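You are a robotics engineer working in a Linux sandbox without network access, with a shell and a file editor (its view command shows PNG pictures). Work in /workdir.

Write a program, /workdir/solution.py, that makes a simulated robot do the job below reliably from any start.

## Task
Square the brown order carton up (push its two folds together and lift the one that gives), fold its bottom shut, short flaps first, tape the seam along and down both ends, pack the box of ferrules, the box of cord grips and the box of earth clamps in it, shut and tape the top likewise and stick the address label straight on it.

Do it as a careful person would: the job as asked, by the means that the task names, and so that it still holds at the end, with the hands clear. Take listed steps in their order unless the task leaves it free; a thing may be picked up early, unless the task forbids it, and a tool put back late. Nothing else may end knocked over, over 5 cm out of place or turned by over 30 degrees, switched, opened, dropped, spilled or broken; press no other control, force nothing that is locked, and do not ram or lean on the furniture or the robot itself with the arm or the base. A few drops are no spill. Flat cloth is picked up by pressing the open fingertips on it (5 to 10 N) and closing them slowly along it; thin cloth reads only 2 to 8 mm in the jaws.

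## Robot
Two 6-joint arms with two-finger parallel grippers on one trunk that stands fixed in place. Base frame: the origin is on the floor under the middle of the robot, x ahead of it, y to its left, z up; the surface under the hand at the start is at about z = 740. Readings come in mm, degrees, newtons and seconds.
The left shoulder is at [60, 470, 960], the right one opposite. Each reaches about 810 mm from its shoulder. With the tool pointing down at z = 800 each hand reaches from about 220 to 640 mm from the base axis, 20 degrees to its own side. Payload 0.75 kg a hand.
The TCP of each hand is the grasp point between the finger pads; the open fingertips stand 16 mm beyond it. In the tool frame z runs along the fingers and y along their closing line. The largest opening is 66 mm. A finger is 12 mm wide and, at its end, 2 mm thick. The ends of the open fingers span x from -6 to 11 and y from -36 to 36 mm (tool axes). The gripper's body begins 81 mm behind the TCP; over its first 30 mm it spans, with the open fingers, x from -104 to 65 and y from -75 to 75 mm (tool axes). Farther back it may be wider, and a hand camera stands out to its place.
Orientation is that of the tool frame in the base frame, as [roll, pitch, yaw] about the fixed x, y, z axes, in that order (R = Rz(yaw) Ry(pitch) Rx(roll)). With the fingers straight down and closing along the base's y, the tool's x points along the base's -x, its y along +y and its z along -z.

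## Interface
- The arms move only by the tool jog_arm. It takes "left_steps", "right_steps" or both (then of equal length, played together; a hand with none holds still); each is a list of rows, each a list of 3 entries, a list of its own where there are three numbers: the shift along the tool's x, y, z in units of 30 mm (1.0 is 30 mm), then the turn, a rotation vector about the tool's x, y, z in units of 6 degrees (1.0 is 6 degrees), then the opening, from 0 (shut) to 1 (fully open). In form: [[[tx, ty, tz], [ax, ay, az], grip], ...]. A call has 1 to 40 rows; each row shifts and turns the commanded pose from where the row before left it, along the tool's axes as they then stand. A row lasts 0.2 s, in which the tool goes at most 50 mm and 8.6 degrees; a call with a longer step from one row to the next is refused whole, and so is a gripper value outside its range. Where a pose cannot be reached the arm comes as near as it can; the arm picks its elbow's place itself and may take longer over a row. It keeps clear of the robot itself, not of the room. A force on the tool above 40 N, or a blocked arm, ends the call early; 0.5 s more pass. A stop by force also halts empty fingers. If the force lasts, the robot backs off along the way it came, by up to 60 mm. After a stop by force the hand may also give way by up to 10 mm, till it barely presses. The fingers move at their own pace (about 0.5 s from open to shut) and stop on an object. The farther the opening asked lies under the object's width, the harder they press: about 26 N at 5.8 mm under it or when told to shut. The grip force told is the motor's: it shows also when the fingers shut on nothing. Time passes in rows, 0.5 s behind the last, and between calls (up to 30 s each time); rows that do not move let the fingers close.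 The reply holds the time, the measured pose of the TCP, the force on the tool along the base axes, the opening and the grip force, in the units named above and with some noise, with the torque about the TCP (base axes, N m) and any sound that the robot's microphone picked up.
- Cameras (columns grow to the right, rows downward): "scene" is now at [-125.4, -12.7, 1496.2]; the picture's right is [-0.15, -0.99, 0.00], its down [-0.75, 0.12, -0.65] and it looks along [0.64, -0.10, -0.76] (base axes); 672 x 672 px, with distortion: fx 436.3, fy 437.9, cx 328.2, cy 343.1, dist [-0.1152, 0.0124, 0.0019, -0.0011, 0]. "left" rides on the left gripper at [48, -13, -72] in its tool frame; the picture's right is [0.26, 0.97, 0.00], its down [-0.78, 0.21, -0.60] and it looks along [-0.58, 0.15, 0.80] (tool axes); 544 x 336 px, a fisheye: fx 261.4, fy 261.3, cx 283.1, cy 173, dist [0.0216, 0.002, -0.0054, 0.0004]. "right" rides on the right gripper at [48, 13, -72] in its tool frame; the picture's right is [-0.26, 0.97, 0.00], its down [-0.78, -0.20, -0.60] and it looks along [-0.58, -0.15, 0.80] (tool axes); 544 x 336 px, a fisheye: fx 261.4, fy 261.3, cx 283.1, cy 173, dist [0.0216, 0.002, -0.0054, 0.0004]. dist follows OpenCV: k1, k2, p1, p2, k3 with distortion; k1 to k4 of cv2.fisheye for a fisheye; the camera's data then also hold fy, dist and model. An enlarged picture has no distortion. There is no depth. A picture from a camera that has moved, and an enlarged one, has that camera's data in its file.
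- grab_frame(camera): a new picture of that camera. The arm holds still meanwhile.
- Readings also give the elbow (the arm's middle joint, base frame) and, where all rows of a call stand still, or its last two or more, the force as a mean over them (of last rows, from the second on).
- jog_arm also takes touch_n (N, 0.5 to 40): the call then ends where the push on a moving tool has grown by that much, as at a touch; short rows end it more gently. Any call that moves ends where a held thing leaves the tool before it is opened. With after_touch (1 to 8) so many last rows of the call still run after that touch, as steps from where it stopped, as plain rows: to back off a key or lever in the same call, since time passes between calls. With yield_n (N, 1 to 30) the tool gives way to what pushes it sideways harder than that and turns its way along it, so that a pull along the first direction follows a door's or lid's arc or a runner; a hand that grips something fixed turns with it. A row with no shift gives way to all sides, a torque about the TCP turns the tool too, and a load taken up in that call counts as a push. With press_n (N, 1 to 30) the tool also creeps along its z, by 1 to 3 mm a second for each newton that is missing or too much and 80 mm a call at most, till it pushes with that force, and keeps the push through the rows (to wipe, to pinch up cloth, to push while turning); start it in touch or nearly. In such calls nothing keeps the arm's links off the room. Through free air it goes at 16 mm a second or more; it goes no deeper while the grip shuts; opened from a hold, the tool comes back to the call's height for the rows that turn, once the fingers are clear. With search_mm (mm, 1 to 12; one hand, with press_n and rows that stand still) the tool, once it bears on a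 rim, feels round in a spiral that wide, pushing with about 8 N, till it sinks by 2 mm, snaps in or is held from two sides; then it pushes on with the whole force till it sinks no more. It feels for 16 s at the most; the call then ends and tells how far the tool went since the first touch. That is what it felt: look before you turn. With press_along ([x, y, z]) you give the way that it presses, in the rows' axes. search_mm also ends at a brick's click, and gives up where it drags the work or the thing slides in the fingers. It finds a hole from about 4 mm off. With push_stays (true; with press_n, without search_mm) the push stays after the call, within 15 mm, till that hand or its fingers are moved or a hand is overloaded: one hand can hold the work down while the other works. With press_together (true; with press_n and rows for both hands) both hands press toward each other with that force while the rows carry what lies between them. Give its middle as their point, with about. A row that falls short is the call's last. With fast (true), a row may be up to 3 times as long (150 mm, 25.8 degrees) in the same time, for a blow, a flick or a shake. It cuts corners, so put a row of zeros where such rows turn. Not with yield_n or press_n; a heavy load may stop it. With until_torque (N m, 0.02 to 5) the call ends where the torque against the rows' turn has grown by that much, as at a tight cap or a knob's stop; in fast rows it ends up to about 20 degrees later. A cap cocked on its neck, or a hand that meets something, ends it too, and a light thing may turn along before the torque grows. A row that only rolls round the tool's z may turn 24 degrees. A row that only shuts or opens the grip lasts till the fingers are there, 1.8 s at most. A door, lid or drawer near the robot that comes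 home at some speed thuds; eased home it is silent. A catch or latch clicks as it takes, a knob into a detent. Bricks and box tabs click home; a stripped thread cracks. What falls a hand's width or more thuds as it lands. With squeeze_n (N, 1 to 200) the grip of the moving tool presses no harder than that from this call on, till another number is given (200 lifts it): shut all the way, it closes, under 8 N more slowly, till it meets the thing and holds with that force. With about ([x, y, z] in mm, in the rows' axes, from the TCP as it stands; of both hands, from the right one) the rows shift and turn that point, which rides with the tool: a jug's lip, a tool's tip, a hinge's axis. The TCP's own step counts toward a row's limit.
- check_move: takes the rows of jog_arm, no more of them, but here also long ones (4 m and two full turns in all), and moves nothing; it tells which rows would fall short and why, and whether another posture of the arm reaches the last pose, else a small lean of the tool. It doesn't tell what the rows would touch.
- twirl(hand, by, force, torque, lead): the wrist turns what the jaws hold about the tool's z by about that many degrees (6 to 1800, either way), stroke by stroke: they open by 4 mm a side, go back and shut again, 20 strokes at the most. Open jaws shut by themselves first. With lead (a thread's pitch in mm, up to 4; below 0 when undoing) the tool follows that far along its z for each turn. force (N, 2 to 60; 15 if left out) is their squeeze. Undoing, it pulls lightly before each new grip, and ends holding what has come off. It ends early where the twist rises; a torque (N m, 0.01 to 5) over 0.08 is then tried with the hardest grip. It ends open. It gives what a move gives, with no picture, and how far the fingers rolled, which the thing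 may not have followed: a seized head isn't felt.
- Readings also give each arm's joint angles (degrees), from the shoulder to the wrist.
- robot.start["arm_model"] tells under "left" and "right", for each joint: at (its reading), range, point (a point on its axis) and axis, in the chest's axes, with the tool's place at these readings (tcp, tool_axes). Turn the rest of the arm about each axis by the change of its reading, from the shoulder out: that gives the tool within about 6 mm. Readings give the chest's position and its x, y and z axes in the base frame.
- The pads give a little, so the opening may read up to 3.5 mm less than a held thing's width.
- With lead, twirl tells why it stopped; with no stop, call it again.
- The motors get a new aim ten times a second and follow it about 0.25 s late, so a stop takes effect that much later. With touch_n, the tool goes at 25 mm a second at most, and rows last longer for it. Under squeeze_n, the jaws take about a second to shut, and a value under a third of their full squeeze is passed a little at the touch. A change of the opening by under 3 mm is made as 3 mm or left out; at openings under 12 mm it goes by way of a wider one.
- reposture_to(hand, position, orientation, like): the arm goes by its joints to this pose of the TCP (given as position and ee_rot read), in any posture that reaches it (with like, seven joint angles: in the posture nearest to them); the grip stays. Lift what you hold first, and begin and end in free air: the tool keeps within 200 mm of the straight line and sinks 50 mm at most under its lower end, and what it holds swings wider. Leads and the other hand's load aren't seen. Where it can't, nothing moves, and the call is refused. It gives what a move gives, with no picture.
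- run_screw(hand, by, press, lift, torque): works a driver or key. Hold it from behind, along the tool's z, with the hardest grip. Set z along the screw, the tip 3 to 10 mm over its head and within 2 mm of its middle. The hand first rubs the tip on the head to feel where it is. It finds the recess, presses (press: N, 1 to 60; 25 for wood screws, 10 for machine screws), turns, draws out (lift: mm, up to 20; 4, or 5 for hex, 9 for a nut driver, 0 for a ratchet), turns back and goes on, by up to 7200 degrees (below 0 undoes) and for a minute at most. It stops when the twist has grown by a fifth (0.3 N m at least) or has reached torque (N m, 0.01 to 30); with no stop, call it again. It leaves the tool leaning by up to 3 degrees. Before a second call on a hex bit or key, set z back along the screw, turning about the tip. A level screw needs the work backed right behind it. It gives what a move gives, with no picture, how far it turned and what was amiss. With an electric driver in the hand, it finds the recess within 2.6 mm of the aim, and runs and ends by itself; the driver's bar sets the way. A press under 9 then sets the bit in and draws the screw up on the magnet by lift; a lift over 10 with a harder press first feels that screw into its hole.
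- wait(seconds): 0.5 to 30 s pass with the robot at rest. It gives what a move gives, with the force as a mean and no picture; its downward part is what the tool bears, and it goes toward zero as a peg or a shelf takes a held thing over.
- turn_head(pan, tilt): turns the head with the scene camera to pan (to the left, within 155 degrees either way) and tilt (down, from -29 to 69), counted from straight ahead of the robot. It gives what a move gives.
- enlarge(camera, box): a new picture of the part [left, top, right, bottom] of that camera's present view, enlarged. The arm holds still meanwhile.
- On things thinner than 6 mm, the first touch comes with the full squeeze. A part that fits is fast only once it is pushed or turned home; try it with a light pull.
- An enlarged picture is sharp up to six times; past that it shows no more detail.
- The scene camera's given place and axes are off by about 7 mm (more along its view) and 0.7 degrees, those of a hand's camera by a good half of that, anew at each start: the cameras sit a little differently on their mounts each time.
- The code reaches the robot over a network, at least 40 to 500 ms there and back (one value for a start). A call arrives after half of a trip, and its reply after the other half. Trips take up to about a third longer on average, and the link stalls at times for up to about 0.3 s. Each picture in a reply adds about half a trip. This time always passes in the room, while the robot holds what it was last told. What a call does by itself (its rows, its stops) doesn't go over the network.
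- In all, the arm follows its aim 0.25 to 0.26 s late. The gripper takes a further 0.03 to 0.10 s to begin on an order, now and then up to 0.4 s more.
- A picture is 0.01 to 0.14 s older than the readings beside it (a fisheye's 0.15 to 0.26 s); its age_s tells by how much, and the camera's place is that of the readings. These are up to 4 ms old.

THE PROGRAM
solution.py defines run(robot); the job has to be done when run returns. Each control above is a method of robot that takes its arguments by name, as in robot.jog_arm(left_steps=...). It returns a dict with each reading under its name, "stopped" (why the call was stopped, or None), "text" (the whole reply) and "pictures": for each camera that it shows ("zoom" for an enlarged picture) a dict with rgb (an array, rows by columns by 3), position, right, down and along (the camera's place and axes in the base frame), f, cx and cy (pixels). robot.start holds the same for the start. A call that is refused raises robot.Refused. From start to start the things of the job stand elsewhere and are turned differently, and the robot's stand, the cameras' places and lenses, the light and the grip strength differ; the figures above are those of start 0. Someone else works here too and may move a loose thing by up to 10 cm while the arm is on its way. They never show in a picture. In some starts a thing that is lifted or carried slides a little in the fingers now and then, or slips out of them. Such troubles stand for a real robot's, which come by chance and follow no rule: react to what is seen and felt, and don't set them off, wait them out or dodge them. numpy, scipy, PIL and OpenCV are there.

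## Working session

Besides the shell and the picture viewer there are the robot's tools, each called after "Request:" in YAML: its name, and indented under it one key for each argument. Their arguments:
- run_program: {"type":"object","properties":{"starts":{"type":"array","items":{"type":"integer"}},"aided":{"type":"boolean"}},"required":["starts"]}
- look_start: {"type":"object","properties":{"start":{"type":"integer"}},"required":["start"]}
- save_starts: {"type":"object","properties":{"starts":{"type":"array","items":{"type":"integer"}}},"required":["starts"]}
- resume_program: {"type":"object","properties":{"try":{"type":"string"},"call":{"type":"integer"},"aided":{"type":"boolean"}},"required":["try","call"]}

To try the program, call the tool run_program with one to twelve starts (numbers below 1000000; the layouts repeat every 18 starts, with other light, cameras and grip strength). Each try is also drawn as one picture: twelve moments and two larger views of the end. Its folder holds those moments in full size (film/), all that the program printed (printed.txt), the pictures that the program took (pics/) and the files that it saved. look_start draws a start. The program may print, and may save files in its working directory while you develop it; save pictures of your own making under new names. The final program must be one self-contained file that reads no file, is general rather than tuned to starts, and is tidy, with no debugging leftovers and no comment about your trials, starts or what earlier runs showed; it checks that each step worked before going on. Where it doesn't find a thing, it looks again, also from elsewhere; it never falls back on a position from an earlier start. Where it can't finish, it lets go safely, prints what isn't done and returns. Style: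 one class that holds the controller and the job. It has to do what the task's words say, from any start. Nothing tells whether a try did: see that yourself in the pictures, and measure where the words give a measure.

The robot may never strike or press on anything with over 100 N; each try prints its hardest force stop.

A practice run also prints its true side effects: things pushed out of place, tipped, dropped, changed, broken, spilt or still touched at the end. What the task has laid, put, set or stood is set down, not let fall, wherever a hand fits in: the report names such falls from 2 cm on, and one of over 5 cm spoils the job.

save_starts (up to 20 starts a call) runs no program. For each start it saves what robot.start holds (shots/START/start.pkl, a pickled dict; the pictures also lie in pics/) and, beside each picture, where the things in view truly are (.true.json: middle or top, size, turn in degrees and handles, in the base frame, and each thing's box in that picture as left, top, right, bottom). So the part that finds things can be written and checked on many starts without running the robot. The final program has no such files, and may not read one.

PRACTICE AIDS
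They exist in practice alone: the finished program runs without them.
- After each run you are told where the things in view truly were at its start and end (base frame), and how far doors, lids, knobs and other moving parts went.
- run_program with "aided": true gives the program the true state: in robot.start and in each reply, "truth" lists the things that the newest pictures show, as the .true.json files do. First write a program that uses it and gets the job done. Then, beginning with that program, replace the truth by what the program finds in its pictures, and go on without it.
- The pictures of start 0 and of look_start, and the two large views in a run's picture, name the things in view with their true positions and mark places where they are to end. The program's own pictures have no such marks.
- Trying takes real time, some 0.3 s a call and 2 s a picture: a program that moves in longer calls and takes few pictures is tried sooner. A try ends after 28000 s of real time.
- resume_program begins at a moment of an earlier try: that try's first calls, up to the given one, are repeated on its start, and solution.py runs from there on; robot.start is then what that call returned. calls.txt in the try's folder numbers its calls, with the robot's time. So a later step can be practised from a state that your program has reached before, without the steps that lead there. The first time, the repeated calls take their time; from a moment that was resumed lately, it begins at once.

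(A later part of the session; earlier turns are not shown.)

```bash
cd /workdir && cat src/c_calib.py src/d_vision.py
```

```text
    # ------------------------------------------------------------------ pictures and calibration

    def camera(self, picture, error=np.zeros(6)):
        axes = np.column_stack([picture['right'], picture['down'], picture['along']])
        return dict(picture, position=picture['position'] + error[:3], axes=spin(error[3:]) @ axes)

    def look(self, centre, radius):
        """An enlarged picture round a point, with true camera place and even colours."""
        pixel = project(self.overview, centre)
        half = radius * self.overview['f'] / norm(centre - self.overview['position'])
        size = self.overview['rgb'].shape[1::-1]
        box = np.clip(np.r_[pixel - half, pixel + half], 0, [*size, *size])
        reply = self.robot.enlarge(camera='scene', box=[int(edge) for edge in box])
        view = self.camera(reply['pictures']['zoom'], self.scene_error)
        view['rgb'] = (view['rgb'] * self.tint).astype(np.float32)
        return view

    def plan_view(self, views, points):
        """The colours at points, blended from the views that show them."""
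        total, weights = np.zeros(points.shape), np.zeros(points.shape[:-1])
        for view in views:
            pixels = project(view, points)
            inside = np.minimum(pixels, np.subtract(view['rgb'].shape[1::-1], 1) - pixels).min(-1)
            weight = np.clip(inside, 0, 200) ** 2 * ((points - view['position']) @ view['axes'][:, 2] > 20)
            total += sample(view['rgb'], pixels) * weight[..., None]
            weights += weight
        return (total / np.maximum(weights, 1e-9)[..., None]).astype(np.float32)

    def table_grid(self, z=TABLE, step=1):
        xs, ys = np.arange(190, 780, step), np.arange(-720, 520, step)
        return lattice(xs, ys, (z,)).reshape(len(xs), len(ys), 3)

    def woody(self, image):
        hue, saturation, value = self.hsv(image, 1)
        return (hue > 16) & (hue < 68) & (saturation > 0.14) & (saturation < 0.69) & (value > 75)

    def grain(self, image):
        grey = np.log(image.mean(2) + 10)
        band = cv2.GaussianBlur(grey, (0, 0), 1.2) - cv2.GaussianBlur(grey, (0, 0), 6)
        return band / np.sqrt(cv2.GaussianBlur(band * band, (0, 0), 8) + 1e-5)

    def match_grain(self, view, surface, reference, usable, reach, half=20):
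        """Pairs of places where a hand camera and the scene camera show the same patch of the table."""
        image = self.plan_view([view], surface)
        whole = cv2.erode(self.woody(image).astype(np.uint8), np.ones((2 * half + 7,) * 2, np.uint8), borderValue=0)
        grain, pairs = self.grain(image), []
        for i, j in np.argwhere(whole[::16, ::16]) * 16:
            top, left = max(0, i - half - reach), max(0, j - half - reach)
            fit = cv2.matchTemplate(reference[top:i + half + reach + 1, left:j + half + reach + 1],
                                    grain[i - half:i + half + 1, j - half:j + half + 1], cv2.TM_CCOEFF_NORMED)
            _, peak, _, (u, v) = cv2.minMaxLoc(fit)
            found = (top + v + half, left + u + half)
            if peak > 0.45 and 0 < u < fit.shape[1] - 1 and 0 < v < fit.shape[0] - 1 and usable[found]:
                fine = [(a - b) / (2 * (a + b - 2 * peak) - 1e-9) for a, b in (fit[[v - 1, v + 1], u], fit[v, [u - 1, u + 1]])]
                pairs.append((surface[i, j], surface[found] + vec(*fine, 0)))
        return np.array(pairs).reshape(-1, 2, 3)

    def register(self, picture, surface, reference, usable):
        """Rays of a hand camera and the places on the table that they truly meet, or None."""
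        error = np.zeros(6)
        for reach, scale in ((48, 6), (16, 2), (5, 0.6)):
            view = self.camera(picture, error)
            pairs = self.match_grain(view, surface, reference, usable, reach)
            if len(pairs) < 12:
                return None
            rays, places = (pairs[:, 0] - view['position']) @ view['axes'], pairs[:, 1]

            def misses(trial):
                moved = self.camera(picture, trial)
                hits = on_height(moved['position'], rays @ moved['axes'].T, places[:, 2])
                return np.r_[(hits - places)[:, :2].ravel(), scale * trial / (15, 15, 15, 4, 4, 4)]

            for width in (3 * scale, scale):
                error = least_squares(misses, error, loss='cauchy', f_scale=width).x
        good = np.flatnonzero(np.linalg.norm(misses(error)[:-6].reshape(-1, 2), axis=1) < 1)
        if len(good) < max(30, 0.4 * len(pairs)):
            return None
        good = good[np.linspace(0, len(good) - 1, 30).astype(int)]
        return rays[good], places[good]

    def fingertip_rays(self, pictures):
        """Rays to the outer corners of both open fingertips, which all pictures of a hand share."""
        grey = np.percentile([picture['rgb'].mean(2) for picture in pictures], 70, axis=0)
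        dark = (grey < 0.55 * np.median(grey[40:100, 200:340])).astype(np.uint8)
        dark[:70] = dark[:, :120] = dark[:, -120:] = 0
        _, labels, stats, _ = cv2.connectedComponentsWithStats(cv2.morphologyEx(dark, cv2.MORPH_OPEN, np.ones((2, 2))))
        fingers = sorted(np.argsort(-stats[1:, 4])[:2] + 1, key=lambda label: stats[label, 0])
        corners = []
        for label, inward in zip(fingers, (1, -1)):
            pixels = np.argwhere(labels == label)[:, ::-1]
            corners.append(pixels[np.argmin(pixels @ (-0.5 * inward, 1))])
        return fisheye_rays(pictures[0], np.array(corners)) if len(corners) == 2 else None

    def calibrate(self, views, flat):
        """Finds the joints' offsets and the cameras' errors from the wood grain that all cameras see."""
        surface = self.table_grid()
        across, along, _ = np.moveaxis((surface - flat['centre']) @ spin(Z * flat['yaw']), -1, 0)
        card = (abs(along) < 172) & (abs(across) < 127)
        surface[card, 2] = np.interp(along[card], (-170, 30, 170), (749, 753, 747))
        image = self.plan_view(views, surface)
        reference = self.grain(image)
        usable = cv2.erode(self.woody(image).astype(np.uint8), np.ones((31, 31), np.uint8))
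        sights, mounts, corners = [], {}, {}
        for hand in SIDE:
            pictures = []
            for posture in SURVEY_POSTURES:
                self.travel(**{hand: (vec(*posture), 66)})
                self.grip(hand, 66, rows=1)
                picture = self.robot.grab_frame(camera=hand)['pictures'][hand]
                pictures.append(picture)
                read = self.joints(hand) - self.offset[hand]
                tip, axes = forward(hand, read)
                mounts[hand] = (axes.T @ (picture['position'] - tip), axes.T @ self.camera(picture)['axes'])
                found = self.register(picture, surface, reference, usable)
                if found:
                    sights.append((hand, read, mounts[hand], *found))
            self.park(hand)
            corners[hand] = self.fingertip_rays(pictures)
        if any(sum(sight[0] == hand for sight in sights) < 4 for hand in SIDE):
            return False
        eye = views[0]['position']

        def misses(values):
            scene, arms = values[:6], dict(zip(SIDE, values[6:].reshape(2, 12)))
            out = [values / np.r_[5, 5, 5, 0.6, 0.6, 0.6, np.tile([3] * 6 + [4] * 3 + [0.4] * 3, 2)]]
            for hand, read, (place, turn), rays, places in sights:
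                tip, axes = forward(hand, read + arms[hand][:6])
                hits = on_height(tip + axes @ (place + arms[hand][6:9]),
                                 rays @ (axes @ spin(arms[hand][9:]) @ turn).T, places[:, 2])
                true = on_height(eye + scene[:3], (places - eye) @ spin(scene[3:]).T, places[:, 2])
                out.append((hits - true)[:, :2].ravel() / 1.5)
            for hand, (place, turn) in mounts.items():
                if corners[hand] is not None:
                    hits = on_height(place + arms[hand][6:9], corners[hand] @ (spin(arms[hand][9:]) @ turn).T, 0)
                    out.append((hits[:, :2] - [(5.4, -33.9), (5.4, 33.1)]).ravel() / 0.5)
            return np.concatenate(out)

        fit = least_squares(misses, np.zeros(30), loss='soft_l1')
        if np.median(abs(fit.fun)) > 1:
            return False
        self.scene_error = self.scene_error + fit.x[:6]
        for hand, arm in zip(SIDE, fit.x[6:].reshape(2, 12)):
            self.offset[hand] = arm[:6]
        return True

    # ------------------------------------------------------------------ finding things

    def hsv(self, image, blur):
        return cv2.split(cv2.cvtColor(cv2.GaussianBlur(image, (0, 0), blur), cv2.COLOR_RGB2HSV))

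    def card_map(self, image):
        """1 on card and tape, -1 on other things, 0 where a hand or the platform is in the way; and where none is."""
        hue, saturation, value = self.hsv(image, 1.5)
        card = np.where((hue < 20) | (saturation < 0.3), -1, np.clip((self.card_hue + 1.3 - hue) / 0.8, -1, 1))
        black = cv2.morphologyEx(np.uint8((saturation < 0.27) & (value < 115)), cv2.MORPH_OPEN, np.ones((5, 5)))
        clear = np.float32(1 - cv2.dilate(black, np.ones((11, 11))))
        return np.float32(card * clear), clear

    def edge_field(self, image, scale, card=0, clear=1):
        """Per pixel, how clear an edge is there, as the cosine and sine of twice its direction, and if it is in view."""
        blank = np.zeros(image.shape[:2], np.float32)
        smooth = cv2.GaussianBlur(np.dstack([np.log(image + 12), blank + 0.1 * card]), (0, 0), scale)
        gx, gy = (cv2.Sobel(smooth, -1, *order) * scale / 8 for order in ((1, 0), (0, 1)))
        xx, yy, xy = (gx * gx).sum(2), (gy * gy).sum(2), (gx * gy).sum(2)
        field = np.dstack([yy - xx, -2 * xy]) * (clear / (xx + yy + 0.06 ** 2))[..., None]
        return cv2.GaussianBlur(np.dstack([field, blank + clear]), (0, 0), 0.7 * scale)

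    def agreement(self, view, field, points, directions, shifts=np.zeros((1, 3))):
        """How much of some edges the picture shows and how much it could show, for each of some shifts."""
        pixels = project(view, points)
        along = project(view, points + directions) - pixels
        twice = (along[:, 0] + 1j * along[:, 1]) ** 2
        twice /= np.sqrt(abs(twice)) + 1e-9
        twice /= np.maximum(1, np.exp(-cdist(pixels, pixels, 'sqeuclidean') / 100) @ abs(twice) / 2)
        seen = sample(field, project(view, points + shifts[:, None]))
        return seen[..., 0] @ twice.real + seen[..., 1] @ twice.imag, (0.15 + 0.85 * seen[..., 2]) @ abs(twice) + 1e-9

    def sweep(self, view, field, faces_at, paint, start, reach, swing, keep=3):
        """The likeliest places (x, y, yaw) of a shape, within reach and swing of start."""
        span = np.arange(-reach, reach + 1, 5)
        shifts = lattice(span, span, (0,))
        found = []
        for yaw in start[2] + np.arange(-swing, swing + 1, 4):
            faces, painted = faces_at(vec(start[0], start[1], yaw))
            seen, most = self.agreement(view, field, *outline(faces, view['position'], 14), shifts)
            scores = seen / most + 0.5 * sample(paint, project(view, spots_on(painted) + shifts[:, None])).mean(1)
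            found.append((scores.max(), vec(*(start[:2] + shifts[scores.argmax(), :2]), yaw)))
        return [place for _, place in sorted(found, key=lambda item: -item[0])[:keep]]

    def silhouette(self, view, faces):
        shape = np.zeros(view['rgb'].shape[:2], np.uint8)
        for corners in project(view, faces[:, :1] + vec((0, 0), (1, 0), (1, 1), (0, 1)) @ faces[:, 1:]):
            cv2.fillConvexPoly(shape, np.int32(16 * corners), 1, cv2.LINE_8, 4)
        return shape

    def fit_carton(self, view, guess, reach, swing, loose):
        """The carton that fits a view best, and how well.  loose maps flaps to the range of their folds."""
        def shaped(values):
            rest = values[3:] if len(values) > 3 else (guess['angle'], *guess['flaps'])
            return dict(guess, centre=vec(values[0], values[1], 0), yaw=values[2], angle=rest[0], flaps=list(rest[1:]))

        def measure(values, field):
            faces = carton_faces(shaped(values))
            seen, most = self.agreement(view, field, *outline(faces, view['position']))
            return seen[0], most[0], np.minimum(sample(card, project(view, spots_on(faces))), 0).sum()

        def score(values, field):
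            seen, most, astray = measure(values, field)
            return seen - 0.2 * most + 5 * astray - 0.02 * (values[3] - guess['angle']) ** 2

        card, clear = self.card_map(view['rgb'])
        wide, coarse, fine = (self.edge_field(view['rgb'], scale, card, clear) for scale in (2.5, 2, 1))
        steps = vec(3, 3, 1.5, 2 * (guess['angle'] > 10), *[4 * (i in loose) for i in range(4)])
        fits = []
        for place in self.sweep(view, wide, lambda v: [carton_faces(shaped(v))] * 2, card,
                                vec(*guess['centre'][:2], guess['yaw']), reach, swing):
            values = climb(lambda v: score(v, coarse), np.r_[place, guess['angle'], guess['flaps']],
                           steps * (np.arange(8) < 4), 2)[0]
            for i, (low, high) in loose.items():
                trials = [np.where(np.arange(8) == 4 + i, fold, values) for fold in np.arange(low, high + 1, 2.5)]
                values = max(trials, key=lambda v: score(v, fine))
            fits.append((score(values, fine), values))
        values = climb(lambda v: score(v, fine), max(fits, key=lambda fit: fit[0])[1], steps / 2)[0]
        seen, most, _ = measure(values, fine)
        shape = self.silhouette(view, carton_faces(shaped(values)))
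        ring = cv2.dilate(shape, np.ones((31, 31))) > cv2.dilate(shape, np.ones((5, 5)))
        fill = (card[shape > 0].sum() / (clear[shape > 0].sum() + 1) - card[ring].sum() / (clear[ring].sum() + 1)) / 2
        self.parts = (seen / most, fill)
        return shaped(values), seen / most * np.clip((fill - 0.3) / 0.45, 0, 1)

    def fit_block(self, view, size, z, start, reach, swing, paint):
        """The place (x, y, yaw) of a block whose top is at z and has the colour that paint marks, and how well it fits."""
        def faces_at(values):
            return block_faces(level(values, z), values[2], size)[:5 if size[2] else 1]

        def score(values):
            faces = faces_at(values)
            seen, most = self.agreement(view, fine, *outline(faces[:1], view['position'], 4))
            inside = faces[0, 0] + lattice(np.linspace(0.08, 0.92, 5), np.linspace(0.1, 0.9, 4)) @ faces[0, 1:]
            return seen[0] / most[0] * min(1, 0.3 + sample(paint, project(view, inside)).mean())

        fine = self.edge_field(view['rgb'], 1.2)
        places = self.sweep(view, self.edge_field(view['rgb'], 2.5), lambda v: (faces_at(v), faces_at(v)[:1]), paint,
                            start, reach, swing, keep=5)
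        return max((climb(score, place, (2, 2, 2)) for place in places), key=lambda fit: fit[1])
```

```bash
cd /workdir && cat src/e_survey.py src/f_square.py src/g_flaps.py
```

```text
    def colours(self, image):
        """Masks of the colours by which the things are known."""
        hue, saturation, value = self.hsv(image, 1)
        masks = {'blue': (abs(hue - 220) < 25) & (saturation > 0.35) & (value > 35),
                 'green': (abs(hue - 135) < 42) & (saturation > 0.28) & (value > 35),
                 'orange': (abs(hue - 29) < 12) & (saturation > 0.68) & (value > 60),
                 'white': (saturation < 0.3) & (value > 140),
                 'brown': (abs(hue - 31) < 12) & (abs(saturation - 0.45) < 0.17) & (value > 70),
                 'wood': (abs(hue - 36) < 14) & (abs(saturation - 0.5) < 0.18) & (value > 70),
                 'dark': value < 95}
        return {name: mask.astype(np.float32) for name, mask in masks.items()}

    def blobs(self, mask, grid, least, bridge=3):
        """The patches of a mask as arrays of places, the largest first."""
        closed = cv2.morphologyEx(mask.astype(np.uint8), cv2.MORPH_CLOSE, np.ones((bridge, bridge)))
        _, labels, stats, _ = cv2.connectedComponentsWithStats(cv2.morphologyEx(closed, cv2.MORPH_OPEN, np.ones((3, 3))))
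        return [grid[labels == label] for label in np.argsort(-stats[1:, 4]) + 1 if stats[label, 4] >= least]

    def rectangle(self, places):
        """Middle, heading of the long side, length and width of the rectangle round some places."""
        middle, (first, second), yaw = cv2.minAreaRect(places[:, :2].astype(np.float32))
        return vec(*middle, places[0, 2]), wrap(yaw + 90 * (first < second), 180), max(first, second), min(first, second)

    def find_gun(self, views):
        """The middle and heading of the lying tape gun, from its green hub and handle."""
        grid = self.table_grid(794)
        masks = self.colours(self.plan_view(views, grid))
        patches = self.blobs(masks['green'], grid, 1200)
        eye = views[0]['position']
        for hub, handle in itertools.permutations(patches[:6], 2):
            middle, _, length, width = self.rectangle(hub)
            rear = on_height(eye, handle - eye, 775).mean(0)
            if 45 < width and length < 85 and self.rectangle(handle)[2] > 90 and abs(norm((middle - rear)[:2]) - 130) < 22:
                yaw = bearing(hub.mean(0) - rear) - 10.4
                return {'centre': level(hub.mean(0) - spin(Z * yaw) @ vec(35, 7.5, 0), 769), 'yaw': yaw}
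        return None

    def find_tray(self, views):
        grid = self.table_grid(748)
        for patch in self.blobs(self.colours(self.plan_view(views, grid))['blue'], grid, 5000, bridge=9):
            middle, yaw, length, width = self.rectangle(patch)
            if 230 < length < 330 and 120 < width < 175:
                return {'centre': middle, 'yaw': yaw}
        return None

    def find_label(self, views):
        """The middle of the label on its feeder and the heading from its free end into the feeder."""
        grid = self.table_grid(815)
        masks = self.colours(self.plan_view(views, grid))
        for patch in self.blobs(masks['white'], grid, 3000, bridge=7):
            middle, yaw, length, width = self.rectangle(patch)
            if abs(length - 100) < 12 and abs(width - 64) < 10:
                beside = middle + lattice((-15, 10, 35), (-43, 43), (0,)) @ spin(Z * yaw).T
                if self.colours(self.plan_view(views, beside[None]))['dark'].mean() > 0.5:
                    return {'centre': middle, 'yaw': yaw}
        return None

    def find_surroundings(self, views):
        """The table's near edge, and the leaflet and the cloth as obstacles."""
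        grid = self.table_grid(step=2)
        masks = self.colours(self.plan_view(views, grid))
        lane = (grid[0, :, 1] > self.gun['centre'][1] + 100) & (grid[0, :, 1] < self.tray['centre'][1] - 100)
        self.near = grid[np.argmax(np.convolve(masks['wood'][:, lane].mean(1) > 0.8, np.ones(8), 'valid') == 8), 0, 0]
        self.far = grid[-1, 0, 0]
        for patch in self.blobs(masks['white'] * (grid[..., 0] > 480), grid, 1500)[:1]:
            ends = [patch[np.argmin(patch @ vec(1, side * 0.7, 0))] for side in (1, -1)]
            if norm(ends[1] - ends[0]) > 250:
                yaw = bearing(ends[1] - ends[0]) - 90
                self.far = min(end[0] for end in ends)
                for back in (0, 30, 60, 90):
                    top = level((ends[0] + ends[1]) / 2 + (back + 60) * heading(yaw), 800 + 2.3 * back)
                    self.obstacles[f'leaflet {back}'] = (top, yaw, 60, 212)
        for patch in self.blobs(masks['orange'] * (grid[..., 1] > self.tray['centre'][1]), grid, 1000)[:1]:
            corner = patch.min(0)
            self.obstacles['cloth'] = (level(corner + (130, 120, 0), 855), 0, 150, 130)

    def find_box(self, view, name, start, reach, swing, z=744):
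        size = BOXES[name]
        paint = self.colours(view['rgb'])['brown' if name == 'ferrules' else 'white']
        place, quality = self.fit_block(view, size, z + size[2], start, reach, swing, paint)
        return {'centre': level(place, z + size[2]), 'yaw': wrap(place[2], 180), 'quality': quality}

    def white_balance(self, views):
        """The gains that give the bare table its usual colour."""
        image = self.plan_view(views, self.table_grid(step=4))
        wood = image[self.woody(image)]
        return WOOD / np.median(wood[wood.sum(1) > np.percentile(wood.sum(1), 45)], axis=0)

    def table_views(self):
        return [self.look(vec(450, y, TABLE), 250) for y in (-530, -240, 50, 340)]

    def mark_obstacles(self):
        self.obstacles['tray'] = (level(self.tray['centre'], 790), self.tray['yaw'], 125, 56)
        self.obstacles['feeder'] = (level(self.label['centre'] + 22 * heading(self.label['yaw']), 817),
                                    self.label['yaw'], 72, 61)
        for name, top, *halves in (('roll', (35, 7.5, 29), 55, 55), ('handle', (-90, -16, 18), 65, 15),
                                   ('roller', (115, -35, 29), 40, 28)):
            self.obstacles[name] = (self.gun['centre'] + spin(self.gun['yaw'] * Z) @ top, self.gun['yaw'], *halves)

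    def locate(self, *states, loose=None, reach=30, swing=12, **expected):
        """Finds the carton in one of some states, near where it is expected or else farther off."""
        guesses = [{**self.carton, **expected, **state} for state in states or [{}]]
        best = None
        for reach, swing in ((reach, swing), (130, 44)):
            view = self.look(level(guesses[0]['centre'], TABLE + (5 if guesses[0]['angle'] < 10 else 100)), 190 + reach)
            for guess in guesses:
                fit = self.fit_carton(view, guess, reach, swing, loose or {})
                best = fit if best is None or fit[1] > best[1] else best
                if best[1] > 0.3:
                    break
            if best[1] > 0.2:
                break
        if best[1] < 0.15:
            raise RuntimeError('the carton is not to be seen as expected')
        self.view = view
        return self.note_carton(best[0])

    def note_carton(self, carton):
        self.carton = carton
        faces = carton_faces(self.carton)
        corners = np.vstack([faces[:, 0], faces[:, 0] + faces[:, 2], faces.sum(1)])
        extent = abs((corners - self.carton['centre']) @ spin(Z * self.carton['yaw'])).max(0)
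        self.obstacles['carton'] = (level(self.carton['centre'], extent[2]), self.carton['yaw'], *extent[:2])
        return self.carton

    def survey(self):
        """Finds all things of the job and calibrates the arms against the scene camera."""
        self.park()
        for _ in range(3):
            line = vec(420, -120, 800) - self.robot.start['pictures']['scene']['position']
            self.robot.turn_head(pan=bearing(line), tilt=float(np.degrees(np.arcsin(-unit(line)[2]))))
            self.overview = self.camera(self.robot.grab_frame(camera='scene')['pictures']['scene'])
            self.tint = self.tint * self.white_balance([dict(self.overview, rgb=self.overview['rgb'] * self.tint)])
            views = self.table_views()
            self.gun, self.tray, self.label = self.find_gun(views), self.find_tray(views), self.find_label(views)
            if not (self.gun and self.tray and self.label):
                continue
            self.carton = {'lie': 'tube', 'angle': 2, 'flaps': [0] * 4, 'yaw': 0,
                           'centre': level((self.gun['centre'] + self.tray['centre']) / 2, 0)}
            flat = self.locate(reach=130, swing=32)
            self.card_hue = float(np.median(self.hsv(self.view['rgb'], 1.5)[0][self.silhouette(self.view, carton_faces(flat)) > 0]))
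            if self.calibrate(views, flat):
                break
        else:
            raise RuntimeError('the things of the job could not be made out')
        views = [dict(view, **{key: self.camera(self.overview, self.scene_error)[key] for key in ('position', 'axes')})
                 for view in views]
        self.gun, self.tray, self.label = (self.find_gun(views) or self.gun, self.find_tray(views) or self.tray,
                                           self.find_label(views) or self.label)
        self.find_surroundings(views)
        self.mark_obstacles()
        del self.obstacles['unknown']
        self.locate()


    # ------------------------------------------------------------------ squaring the carton up

    def tray_edge(self):
        return self.tray['centre'][1] - 146 * abs(sind(self.tray['yaw'])) - 71 * abs(cosd(self.tray['yaw']))

    def taping_site(self):
        return vec(max(360, self.near + 92), min(-150, self.tray_edge() - 104), 0)

    def drag_blank(self):
        """Slides the flat carton to where both hands reach its folds."""
        site = vec(max(325, self.near + 105), self.tray_edge() - 228, 0)
        site[1] = np.clip(self.gun['centre'][1] + 300, site[1], site[1] + 12)
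        for _ in range(3):
            if norm(self.carton['centre'] - site) < 14 and abs(self.carton['yaw']) < 5:
                return
            carton = self.approach(self.locate, lambda carton: {
                'right': (level(carton['centre'], 815), frame(-Z, -heading(carton['yaw'])), 66)})
            start, axes = level(carton['centre'], 749), frame(-Z, -heading(carton['yaw']))
            push = 3.5 * unit(site - carton['centre']) - 10 * Z
            self.move(10, right=[(start + 12 * Z, axes), (start, axes, 66, -10 * Z)])
            self.move(10, 2, right=[(level(site, 749), frame(-Z, -X), 66, push)] * 2 + [(level(site, 830), None)])
            self.locate(centre=site, yaw=0)

    def fold_poses(self, carton):
        """Poses of the shut left fingers at the left fold and of the outer right finger at the right fold."""
        ahead = heading(carton['yaw'])
        right = np.cross(ahead, Z)
        fold = level(carton['centre'] - (100 + 70 * cosd(carton['angle'])) * right, TABLE)

        def stop(out, up, lean=20, roll=None):
            roll = reach if roll is None else roll
            lean = min(lean, 23 - roll / 5)
            axes = frame(spin(roll * right) @ (sind(lean) * right - cosd(lean) * Z), spin(-roll * Z) @ right)
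            return fold - out * right + up * Z - 3 * axes[:, 0], axes, 0

        def fork(angle, out, up, lean=15):
            axes = frame(-sind(lean) * right - cosd(lean) * Z, -ahead)
            corner = fold + (200 + 140 * cosd(angle) + out) * right + (3.5 + 140 * sind(angle) + up) * Z
            return corner + 33 * axes[:, 1], axes, 66

        reach = next((roll for roll in (0, 8, 16, 24) if all(
            inverse('left', *stop(-25, up, roll=roll)[:2]) is not None for up in (0, 60))), 30)
        return fold, right, stop, fork

    def push_folds(self):
        """Pushes the folds together, lifts the right one, and bends the tube past square, since it springs back."""
        def plan(carton):
            _, _, stop, fork = self.fold_poses(carton)
            return {'left': stop(12, 60), 'right': fork(carton['angle'], 16, 55)}

        carton = self.approach(self.locate, plan)
        fold, right, stop, fork = self.fold_poses(carton)
        start = carton['angle']
        flat = start < 10
        self.move(12, left=stop(12, 8), right=fork(start, 16, 0))
        floor = -self.feel('left', stop(12, 0), -Z)
        rise = -self.feel('right', fork(start, 16, -8), -Z) if flat else 0
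        self.move(4, rest=2, left=stop(7, floor - 2), right=fork(start, 10, rise))
        self.settle('right', within=1.2)
        self.move(3, left=stop(2.5, floor - 2), right=fork(start, 0, rise))
        arc = [step for step in ((2, 9, 8, 20, 15), (12, 14, 12, 20, 15), (12, 20, 13, 20, 15), (20, 20, 13, 20, 15),
                                 (30, 16, 12, 20, 15), (45, 12, 9, 22, 15), (60, 9, 7, 24, 18), (76, 6, 6, 24, 14))
               if step[0] >= start]
        for angle, push, brace, left_lean, right_lean in arc:
            toward = unit((200 + 140 * cosd(angle)) * right + 140 * sind(angle) * Z)
            self.move(5, rest=2, left=(*stop(2.5, floor - 2, left_lean), brace * toward - 3 * Z),
                      right=(*fork(angle, -2, rise, right_lean), -push * toward))
        self.move(5, left=[stop(5, floor - 2, 24), stop(17, floor + 2, 24)],
                  right=[(*fork(angle, -2, rise, 12), -3 * right - 10 * Z) for angle in (80, 86)])
        self.move(15, rest=0, left=[stop(28, 50, 24), stop(70, 170, 24)])
        self.park('left')
        self.move(6, right=[(*fork(angle, -2, rise, lean), -push * (0.2 * right + Z)) for angle, lean, push in
                            ((95, 10, 10), (110, 5, 6), (120, 2, 5), (130, 0, 4), (141, 0, 4))])
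        self.now = self.robot.wait(seconds=4)
        self.move(8, right=[fork(125, 0, 5, 0), fork(105, 8, 12, 0), fork(80, 15, 25, 0), fork(80, 25, 70, 0)])
        self.park()
        return level(fold, 0), right

    def square(self):
        if self.carton['angle'] < 10:
            self.drag_blank()
        if self.carton['angle'] < 78:
            fold, right = self.push_folds()
            self.locate(*[{'angle': angle, 'centre': fold + (100 + 70 * cosd(angle)) * right} for angle in (87, 65, 40, 2)])
        if self.carton['angle'] < 78:
            raise RuntimeError('the carton is not square')

    def stand(self):
        """Takes the lying tube by its upper bottom flap and stands it bottom up."""
        def held(carton, centre, tip_up, turn=0, bend=20, back=0):
            ahead = heading(carton['yaw'])
            left = np.cross(Z, ahead)
            body = spin(turn * Z) @ spin(tip_up * left)
            flap = body @ spin(bend * left)
            fingers = cosd(15) * ahead + sind(15) * left
            axes = flap @ frame(fingers, np.cross(-Z, fingers))
            hinge = centre + body @ (72 * sind(carton['angle']) * Z - 57.5 * ahead - 70 * cosd(carton['angle']) * left)
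            return hinge - 43 * flap @ ahead - back * axes[:, 2], axes

        def lying(carton):
            return level(carton['centre'], TABLE + 3.5 + 70 * sind(carton['angle']))

        if self.carton['lie'] == 'tube':
            carton = self.approach(self.locate, lambda carton: {'right': (*held(carton, lying(carton), 0, back=48), 66)})
            centre, site, turn = lying(carton), self.taping_site() - 12 * Y, TAPING_YAW - 96 - carton['yaw']
            tip, axes = held(carton, centre, 0)
            self.move(10, right=[(tip - 8 * Z, axes), (tip - 8 * Z, axes, 25), (tip, axes, 10)])
            self.grip('right', 0)
            way = []
            for part in np.linspace(0.04, 1, 25):
                angle, turned = np.interp(part, (0, 0.55, 0.75), (0, 75, 90)), np.interp(part, (0.42, 0.95), (0, 1))
                height = 125.5 * sind(angle) + 73.5 * cosd(angle) + np.interp(part, (0, 0.4), (4, 24))
                way.append(held(carton, level(centre + turned ** 2 * (site - centre), TABLE + height), angle, turned * turn))
            down = level(site, TABLE + 124.5)
            self.move(18, 5, right=way)
            self.move(6, right=[held(carton, down, 90, turn), held(carton, down, 90, turn, bend=0)])
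            self.grip('right', 40)
            self.move(12, right=held(carton, down, 90, turn, bend=0, back=70))
            self.park()
            self.locate({'lie': 'legs', 'centre': site, 'yaw': TAPING_YAW, 'angle': carton['angle']}, {})
        if self.carton['lie'] != 'legs':
            raise RuntimeError('the carton does not stand')

    # ------------------------------------------------------------------ folding the flaps

    def hinge(self, carton, flap):
        """The middle of a flap's hinge, and the way into the carton from there."""
        inward = heading(carton['yaw'] - 90 * flap)
        height = {'legs': 179, 'upright': 110.5}[carton['lie']] + 4 * (flap % 2)
        return level(carton['centre'] - (70 if flap % 2 else 100) * inward, TABLE + height), inward

    def see_flaps(self, *flaps):
        return self.locate(loose={flap: (-10, 110) for flap in flaps})

    def crease(self, flap, gap):
        """Squeezes a short flap against the inside of its wall, so that it springs back no higher than level."""
        def pose(carton, inside, up, opening):
            hinge, inward = self.hinge(carton, flap)
            left = np.cross(Z, heading(carton['yaw']))
            axes = spin(-6 * np.cross(Z, inward)) @ frame(-Z, -left)
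            inner = axes[:, 1] * np.sign(axes[:, 1] @ inward)
            return hinge + 5 * left + inside * inward + up * Z - opening / 2 * inner, axes, opening

        carton = self.approach(self.locate, lambda carton: {'right': pose(carton, 90, 92, 66)}, self.carton)
        self.move(12, right=[pose(carton, 45, 45, 66), pose(carton, 45, -28, 66)])
        self.move(5, rest=3, right=[pose(carton, opening - 8, -28, opening) for opening in (56, 48, 40, 32, 26, gap)])
        self.move(12, right=[pose(carton, 45, -28, 66), pose(carton, 45, 45, 66), pose(carton, 90, 92, 66)])
        self.carton['flaps'][flap] = 90

    def wedge(self, flap):
        """Wedges a flap over with the slanted back of the shut fingers, and pushes it flat."""
        def pose(carton, inside, up, lean):
            hinge, inward = self.hinge(carton, flap)
            camera_side = heading(carton['yaw'] - (180 if flap % 2 else 90))
            return (hinge + (25 if flap % 2 else -5) * camera_side + inside * inward + up * Z,
                    spin(lean * np.cross(Z, inward)) @ frame(-Z, camera_side), 0)

        def on_edge(carton, angle, up):
            lean, run = np.interp(angle, (10, 45), (18, 35)), np.interp(angle, (0, 55), (16, 34))
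            return pose(carton, 70 * sind(angle) - run * cosd(67 - lean) - 5,
                        70 * cosd(angle) - run * sind(67 - lean) + 3 + up, lean)

        start = np.clip(self.carton['flaps'][flap], -10, 50)
        carton = self.approach(self.locate, lambda carton: {'right': on_edge(carton, start, 36)}, self.carton)
        flat = ((25, 5, 24), (28, -1, 12), (36, -7, 5)) if flap % 2 else ((27, 5, 24), (32, -4, 12), (38, -16, 5))
        self.move(5, right=[on_edge(carton, angle, -8) for angle in np.arange(start, 56, 5)] +
                  [pose(carton, *point) for point in flat])
        self.move(12, right=[pose(carton, 34, 30, 5), pose(carton, 28, 85, 10)])
        self.carton['flaps'][flap] = 50 if flap % 2 else 65

    def fold_flaps(self):
        """Folds the short flaps in for good, and the long ones as far as they will stay."""
        def look(*flaps):
            self.park()
            return self.see_flaps(*flaps)['flaps']

        folds = look(0, 1, 2, 3)
        if max(folds[1::2]) < 30:
            for flap in (0, 2):
                for _ in range(2):
                    if folds[flap] < 45:
                        self.wedge(flap)
                        folds = look(flap)
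                for gap in (19, 16, 13):
                    if 45 <= folds[flap] < 86:
                        self.crease(flap, gap)
                        folds = look(flap)
            if min(folds[::2]) < 80:
                raise RuntimeError('a short flap stands too high')
        for flap in (3, 1) * 2:
            if folds[flap] < 38:
                self.wedge(flap)
                folds = look(flap)
        if min(folds[1::2]) < 35:
            raise RuntimeError('a long flap stands too high')
```

```bash
cd /workdir && cat src/h_tape.py src/i_turn.py
```

```text
    # ------------------------------------------------------------------ taping

    def gun_grasp(self, gun, offset=np.zeros(3)):
        """The right hand's pose at the lying gun, shifted in the gun's own axes."""
        turn = spin(gun['yaw'] * Z)
        return gun['centre'] + turn @ (self.hold[0] + offset), turn @ self.hold[1]

    def gun_pose(self, roller, ahead, tilt):
        """The right hand's pose that has the gun on edge, with its nose tilted down and its roller at a place."""
        nose = cosd(tilt) * ahead - sind(tilt) * Z
        turn = np.column_stack([nose, sind(tilt) * ahead + cosd(tilt) * Z, np.cross(ahead, Z)])
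        return roller + turn @ (self.hold[0] - ROLLER), turn @ self.hold[1], 0

    def set_hold(self, tip, lean):
        """Notes where in the gun's own axes the fingertips hold it, and how far back the hand leans."""
        self.hold = (tip, frame(vec(sind(lean), 0, -cosd(lean)), -X))
        self.lever['right'] = (ROLLER - tip) @ self.hold[1]

    def see_gun(self):
        for radius in (210, 330):
            gun = self.find_gun([self.look(self.gun['centre'], radius)])
            if gun:
                self.gun = gun
                self.mark_obstacles()
                return gun
        raise RuntimeError('the tape gun is not to be seen')

    def take_gun(self):
        gun = self.see_gun()
        for lean in (38, 41, 34):
            self.set_hold(vec(-38, -16, -14), lean)
            q = inverse('right', *self.gun_grasp(gun))
            if q is not None and abs(q[4] - self.offset['right'][4]) > 4:
                break
        self.travel(right=(*self.gun_grasp(gun, vec(-130, 0, 150)), 66))
        gun = self.see_gun()
        if self.gun_home is None or norm(gun['centre'] - self.gun_home['centre']) > 35:
            self.gun_home = gun
        self.travel(right=(*self.gun_grasp(gun, vec(-35, 0, 62)), 66))
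        self.settle('right')
        self.move(22, rest=2, right=self.gun_grasp(gun))
        self.settle('right')
        self.grip('right', 0, 4)
        if not 16 < self.width('right') < 30:
            self.grip('right', 66)
            self.move(22, right=self.gun_grasp(gun, vec(-35, 0, 70)))
            raise RuntimeError('the tape gun was missed')
        self.holding['right'] = 'gun'
        self.load['right'] = ((vec(15, -5, 0) - self.hold[0]) @ self.hold[1], 4.5)
        self.move(25, right=self.gun_grasp(gun, 75 * Z))
        self.set_hold(vec(-40, -20, -16), 40)
        self.carried['right'] = (np.vstack(GUN_PARTS) - self.hold[0]) @ self.hold[1]
        for part in ('roll', 'handle', 'roller'):
            del self.obstacles[part]

    def show_gun(self):
        place = vec(400, min(self.carton['centre'][1] - 175, -330), 905)
        self.travel(right=self.gun_pose(place, heading(bearing(place - self.overview['position'])), 85))

    def see_hold(self):
        """Shows the gun edge-on to the scene camera, to learn how it has settled in the fingers."""
        self.show_gun()
        tip, axes = self.pose('right')
        view = self.look(tip - 30 * Z, 210)
        tape, clear = self.card_map(view['rgb'])
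        green = (2 * self.colours(view['rgb'])['green'] - 1) * clear

        def score(values):
            held = frame(vec(sind(values[2]), 0, -cosd(values[2])), -X)
            roll, handle, nose = (cv2.fillConvexPoly(np.zeros(tape.shape, np.uint8), cv2.convexHull(np.int32(
                16 * project(view, tip + (part - (values[0], -20, values[1])) @ held @ axes.T))), 1, cv2.LINE_8, 4) > 0
                for part in GUN_PARTS)
            return (tape[(roll | nose) & ~handle].sum() + green[handle].sum()) / (roll | nose | handle).sum()

        values, quality = climb(score, (-40, -16, 40), (4, 4, 3), 4)
        self.parts = quality
        if quality < 0.3 or self.width('right') < 12:
            raise RuntimeError('the tape gun is not in the hand as it should be')
        self.set_hold(vec(values[0], -20, values[1]), values[2])

    def put_gun_back(self):
        if self.width('right') > 12:
            self.gun = self.gun_home
            self.travel(right=(*self.gun_grasp(self.gun, 70 * Z), 0))
            self.settle('right')
            self.move(12, right=[self.gun_grasp(self.gun, 12 * Z), self.gun_grasp(self.gun, 5 * Z)])
            self.load['right'] = (np.zeros(3), 0)
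            self.move(rest=2, right=self.gun_grasp(self.gun, -Z))
            self.grip('right', 66, 4)
            self.move(22, right=self.gun_grasp(self.gun, vec(-40, 0, 66)))
        self.empty('right')
        self.mark_obstacles()

    def lid(self):
        """The middle of the shut flaps' upper face, the way along the seam and the way to the left."""
        ahead = heading(self.carton['yaw'])
        return level(self.carton['centre'], self.hinge(self.carton, 1)[0][2] + 0.5), ahead, np.cross(Z, ahead)

    def hold_flaps(self, along, aside):
        """Lays the shut left fingers across the seam, and so shuts the long flaps and holds the carton down."""
        top, ahead, left = self.lid()
        axes, spot = spin(18 * Z) @ frame(-sind(66) * left - cosd(66) * Z, Z), top + along * ahead + aside * left
        if min(self.carton['flaps'][1::2]) < 80:
            self.travel(left=(spot - 18 * left + 85 * Z, axes, 0))
            self.move(6, left=[(spot - 18 * left + 50 * Z, axes), (spot - 6 * left + 22 * Z, axes, 0, -3 * Z)])
        else:
            self.travel(left=(spot + 40 * Z, axes, 0))
        self.move(6, rest=2, left=(spot + 5 * Z, axes, 0, -16 * Z))
        self.carton['flaps'] = [90] * 4

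    def lift_left(self):
        self.move(15, rest=0, left=(self.target('left')[0] + 45 * Z, None))

    def roll(self, *points, speed=8):
        """Takes the roller through (along the seam, above the lid, tilt, push along, push down); True if tape ripped off."""
        top, ahead, _ = self.lid()
        self.heard = ''
        self.move(speed, 3, rest=2, right=[
            (*self.gun_pose(top + self.drift + along * ahead + up * Z, ahead, tilt), push * ahead - down * Z)
            for along, up, tilt, push, down in points])
        return 'rip' in self.heard

    def press_roller(self, point, normal):
        """Presses the roller on a face, and learns from where it comes to rest where that face is."""
        for _ in range(3):
            self.roll(point, speed=5)
            miss = self.miss('right') @ normal
            self.drift = self.drift + (np.clip(self.drift @ normal + miss, -15, 15) - self.drift @ normal) * normal
            if abs(miss) < 3:
                break

    def begin_stroke(self, along, up, tilt, flipped):
        top, ahead, _ = self.lid()
        self.drift = np.zeros(3)
        self.travel(0.8, right=(*self.gun_pose(top + along * ahead + up * Z, ahead, tilt), flipped))
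        self.settle('right')

    def tape_far_half(self, push):
        """Tapes up the far end and along the seam nearly to its middle.  True if tape ripped off on the end."""
        self.begin_stroke(134, 45, 78, False)
        self.roll((138, 5, 86, 0, 0), (136, -54, 93, 0, 0), (122, -54, 93, 0, 0), speed=14)
        ripped = self.roll((115, -54, 93, -push, 0), (115, 4, 93, -push, 0), speed=5)
        self.roll((115, 12, 92, -push / 2, 0), (112, 26, 90, 0, 0), (100, 26, 86, 0, 0), (100, 18, 86, 0, 0))
        self.press_roller((100, 12, 86, 0, 6), Z)
        self.roll((16, 12, 84, -1, 6))
        self.roll((24, 65, 80, 0, 0), speed=15)
        return ripped

    def tape_near_half(self, push):
        """Tapes from beyond the seam's middle along it and down the near end."""
        ahead = self.lid()[1]
        self.begin_stroke(40, 55, 24, True)
        self.roll((42, 20, 24, 0, 0), speed=12)
        self.roll((42, 8, 24, 0, 5), (-98, 8, 20, -0.5, 5), (-111, 7, 18, 1, 3), (-118, -2, 17, 2, 1), (-119, -12, 17, 0, 0), speed=7)
        self.press_roller((-115.5, -12, 17, push, 0), ahead)
        self.roll((-115.5, 0, 17, push, 0), (-115.5, -50, 20, push, 1), speed=5)
        self.roll((-135, -45, 20, 0, 0), (-150, 40, 22, 0, 0), speed=15)

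    def see_tape(self):
        """Notes whether the far and the near half of the seam, the latter with its end, are covered."""
        self.locate({'flaps': [90] * 4}, {'flaps': [90, 45, 90, 45]})
        top, ahead, left = self.lid()
        seam = top + lattice(np.arange(-90, 91, 10), (-12, 12), (0,)) @ np.array([ahead, left, Z])
        end = top + lattice((-103.5,), (-12, 12), (-12, -22, -32)) @ np.array([ahead, left, Z])
        covered = sample(self.colours(self.view['rgb'])['orange'], project(self.view, np.vstack([seam, end]))) > 0.5
        rows = covered[:len(seam)].reshape(-1, 2).any(1)
        self.taped.update({'far half': rows[12:].all(), 'near half': rows[:13].all() and covered[len(seam):].mean() > 0.6})

    def tape(self):
        """Shuts the long flaps, and tapes the seam and both its ends in two overlapping strips."""
        for push in (4, 4.6, 5.2):
            self.shift(self.taping_site(), TAPING_YAW, 30)
            self.take_gun()
            self.see_hold()
            self.locate()
            if not (self.taped['far end'] and self.taped['far half']):
                self.hold_flaps(-22, -16)
                self.locate(reach=15)
                self.taped['far end'] |= self.tape_far_half(push)
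                self.lift_left()
            if not self.taped['near half']:
                self.hold_flaps(0, 48)
                self.tape_near_half(push + 0.6)
                self.lift_left()
            self.park('left')
            self.see_hold()
            self.put_gun_back()
            self.park()
            self.see_tape()
            if all(self.taped.values()):
                self.taped = dict.fromkeys(self.taped, False)
                return
        raise RuntimeError('the tape does not cover the seam and its ends')

    # ------------------------------------------------------------------ turning and shifting the carton

    def carry(self, back, height, *way):
        """Squeezes the long walls between both hands' fingertips and takes them through (place, yaw, tipped forward)."""
        def poses(spot, yaw, tipped, gap, squeeze=0):
            left, axle = heading(yaw + 90), heading(yaw + 94)
            return {hand: (spot + side * (73.5 + gap) * left,
                           spin((tipped + 5) * axle) @ frame(-side * cosd(lean) * axle - sind(lean) * Z, -Z), 0,
                           squeeze * (0.15 * Z - side * left)) for hand, side in SIDE.items()}

        def spot(carton):
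            return level(carton['centre'] - back * heading(carton['yaw']), TABLE + height)

        lean = 5 if self.carton['lie'] == 'upright' else 0
        carton = self.approach(self.locate, lambda carton: {
            hand: (*pose[:3], True) for hand, pose in poses(spot(carton) + 10 * Z, carton['yaw'], 0, 30).items()}, self.carton)
        self.move(10, **poses(spot(carton), carton['yaw'], 0, 10))
        self.settle(*SIDE)
        self.move(4, rest=2, **poses(spot(carton), carton['yaw'], 0, -1.5, 6))
        self.move(7, 4, rest=2, **{hand: [poses(*point, -1.5, 6)[hand] for point in way] for hand in SIDE})
        end, yaw, tipped = way[-1]
        self.move(6, **poses(end + 2 * Z, yaw, tipped, 12))
        self.move(15, **poses(end + 60 * Z, yaw, 0.9 * tipped, 35))
        self.park()

    def shift(self, site, yaw, within):
        """Slides the standing carton to a site, unless it is there."""
        for _ in range(3):
            carton = self.locate()
            if norm(carton['centre'] - site) < within and abs(carton['yaw'] - yaw) < within / 4:
                return
            height = {'legs': 125, 'upright': 105}[carton['lie']]
            self.carry(0, height, (level(site, TABLE + height), yaw, 0))
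            self.carton = dict(self.carton, centre=site, yaw=yaw)
        raise RuntimeError('the carton is not where the work needs it')

    def quarter_turn(self, height, lifted, landed, end):
        middle = level((self.carton['centre'] - 55 * X + end) / 2, TABLE + lifted - 30)
        self.carry(55, height, (middle, self.carton['yaw'] / 2, 40), (level(end, TABLE + lifted), 0, 90),
                   (level(end, TABLE + landed), 0, 90))

    def turn_over(self):
        site = vec(max(335, self.near + 95), self.tray_edge() - 192, 0)
        self.locate()
        if self.carton['lie'] == 'legs':
            self.quarter_turn(125.5, 255, 156, site + 35 * X)
            self.locate({'lie': 'side', 'flaps': [0] * 4, 'angle': 90, 'centre': site + 35 * X, 'yaw': 0}, {})
        if self.carton['lie'] == 'side':
            self.quarter_turn(122, 230, 114, site + 16 * X)
            self.locate({'lie': 'upright', 'centre': site, 'yaw': 0}, {})
        if self.carton['lie'] != 'upright':
            raise RuntimeError('the carton is not upright')
```

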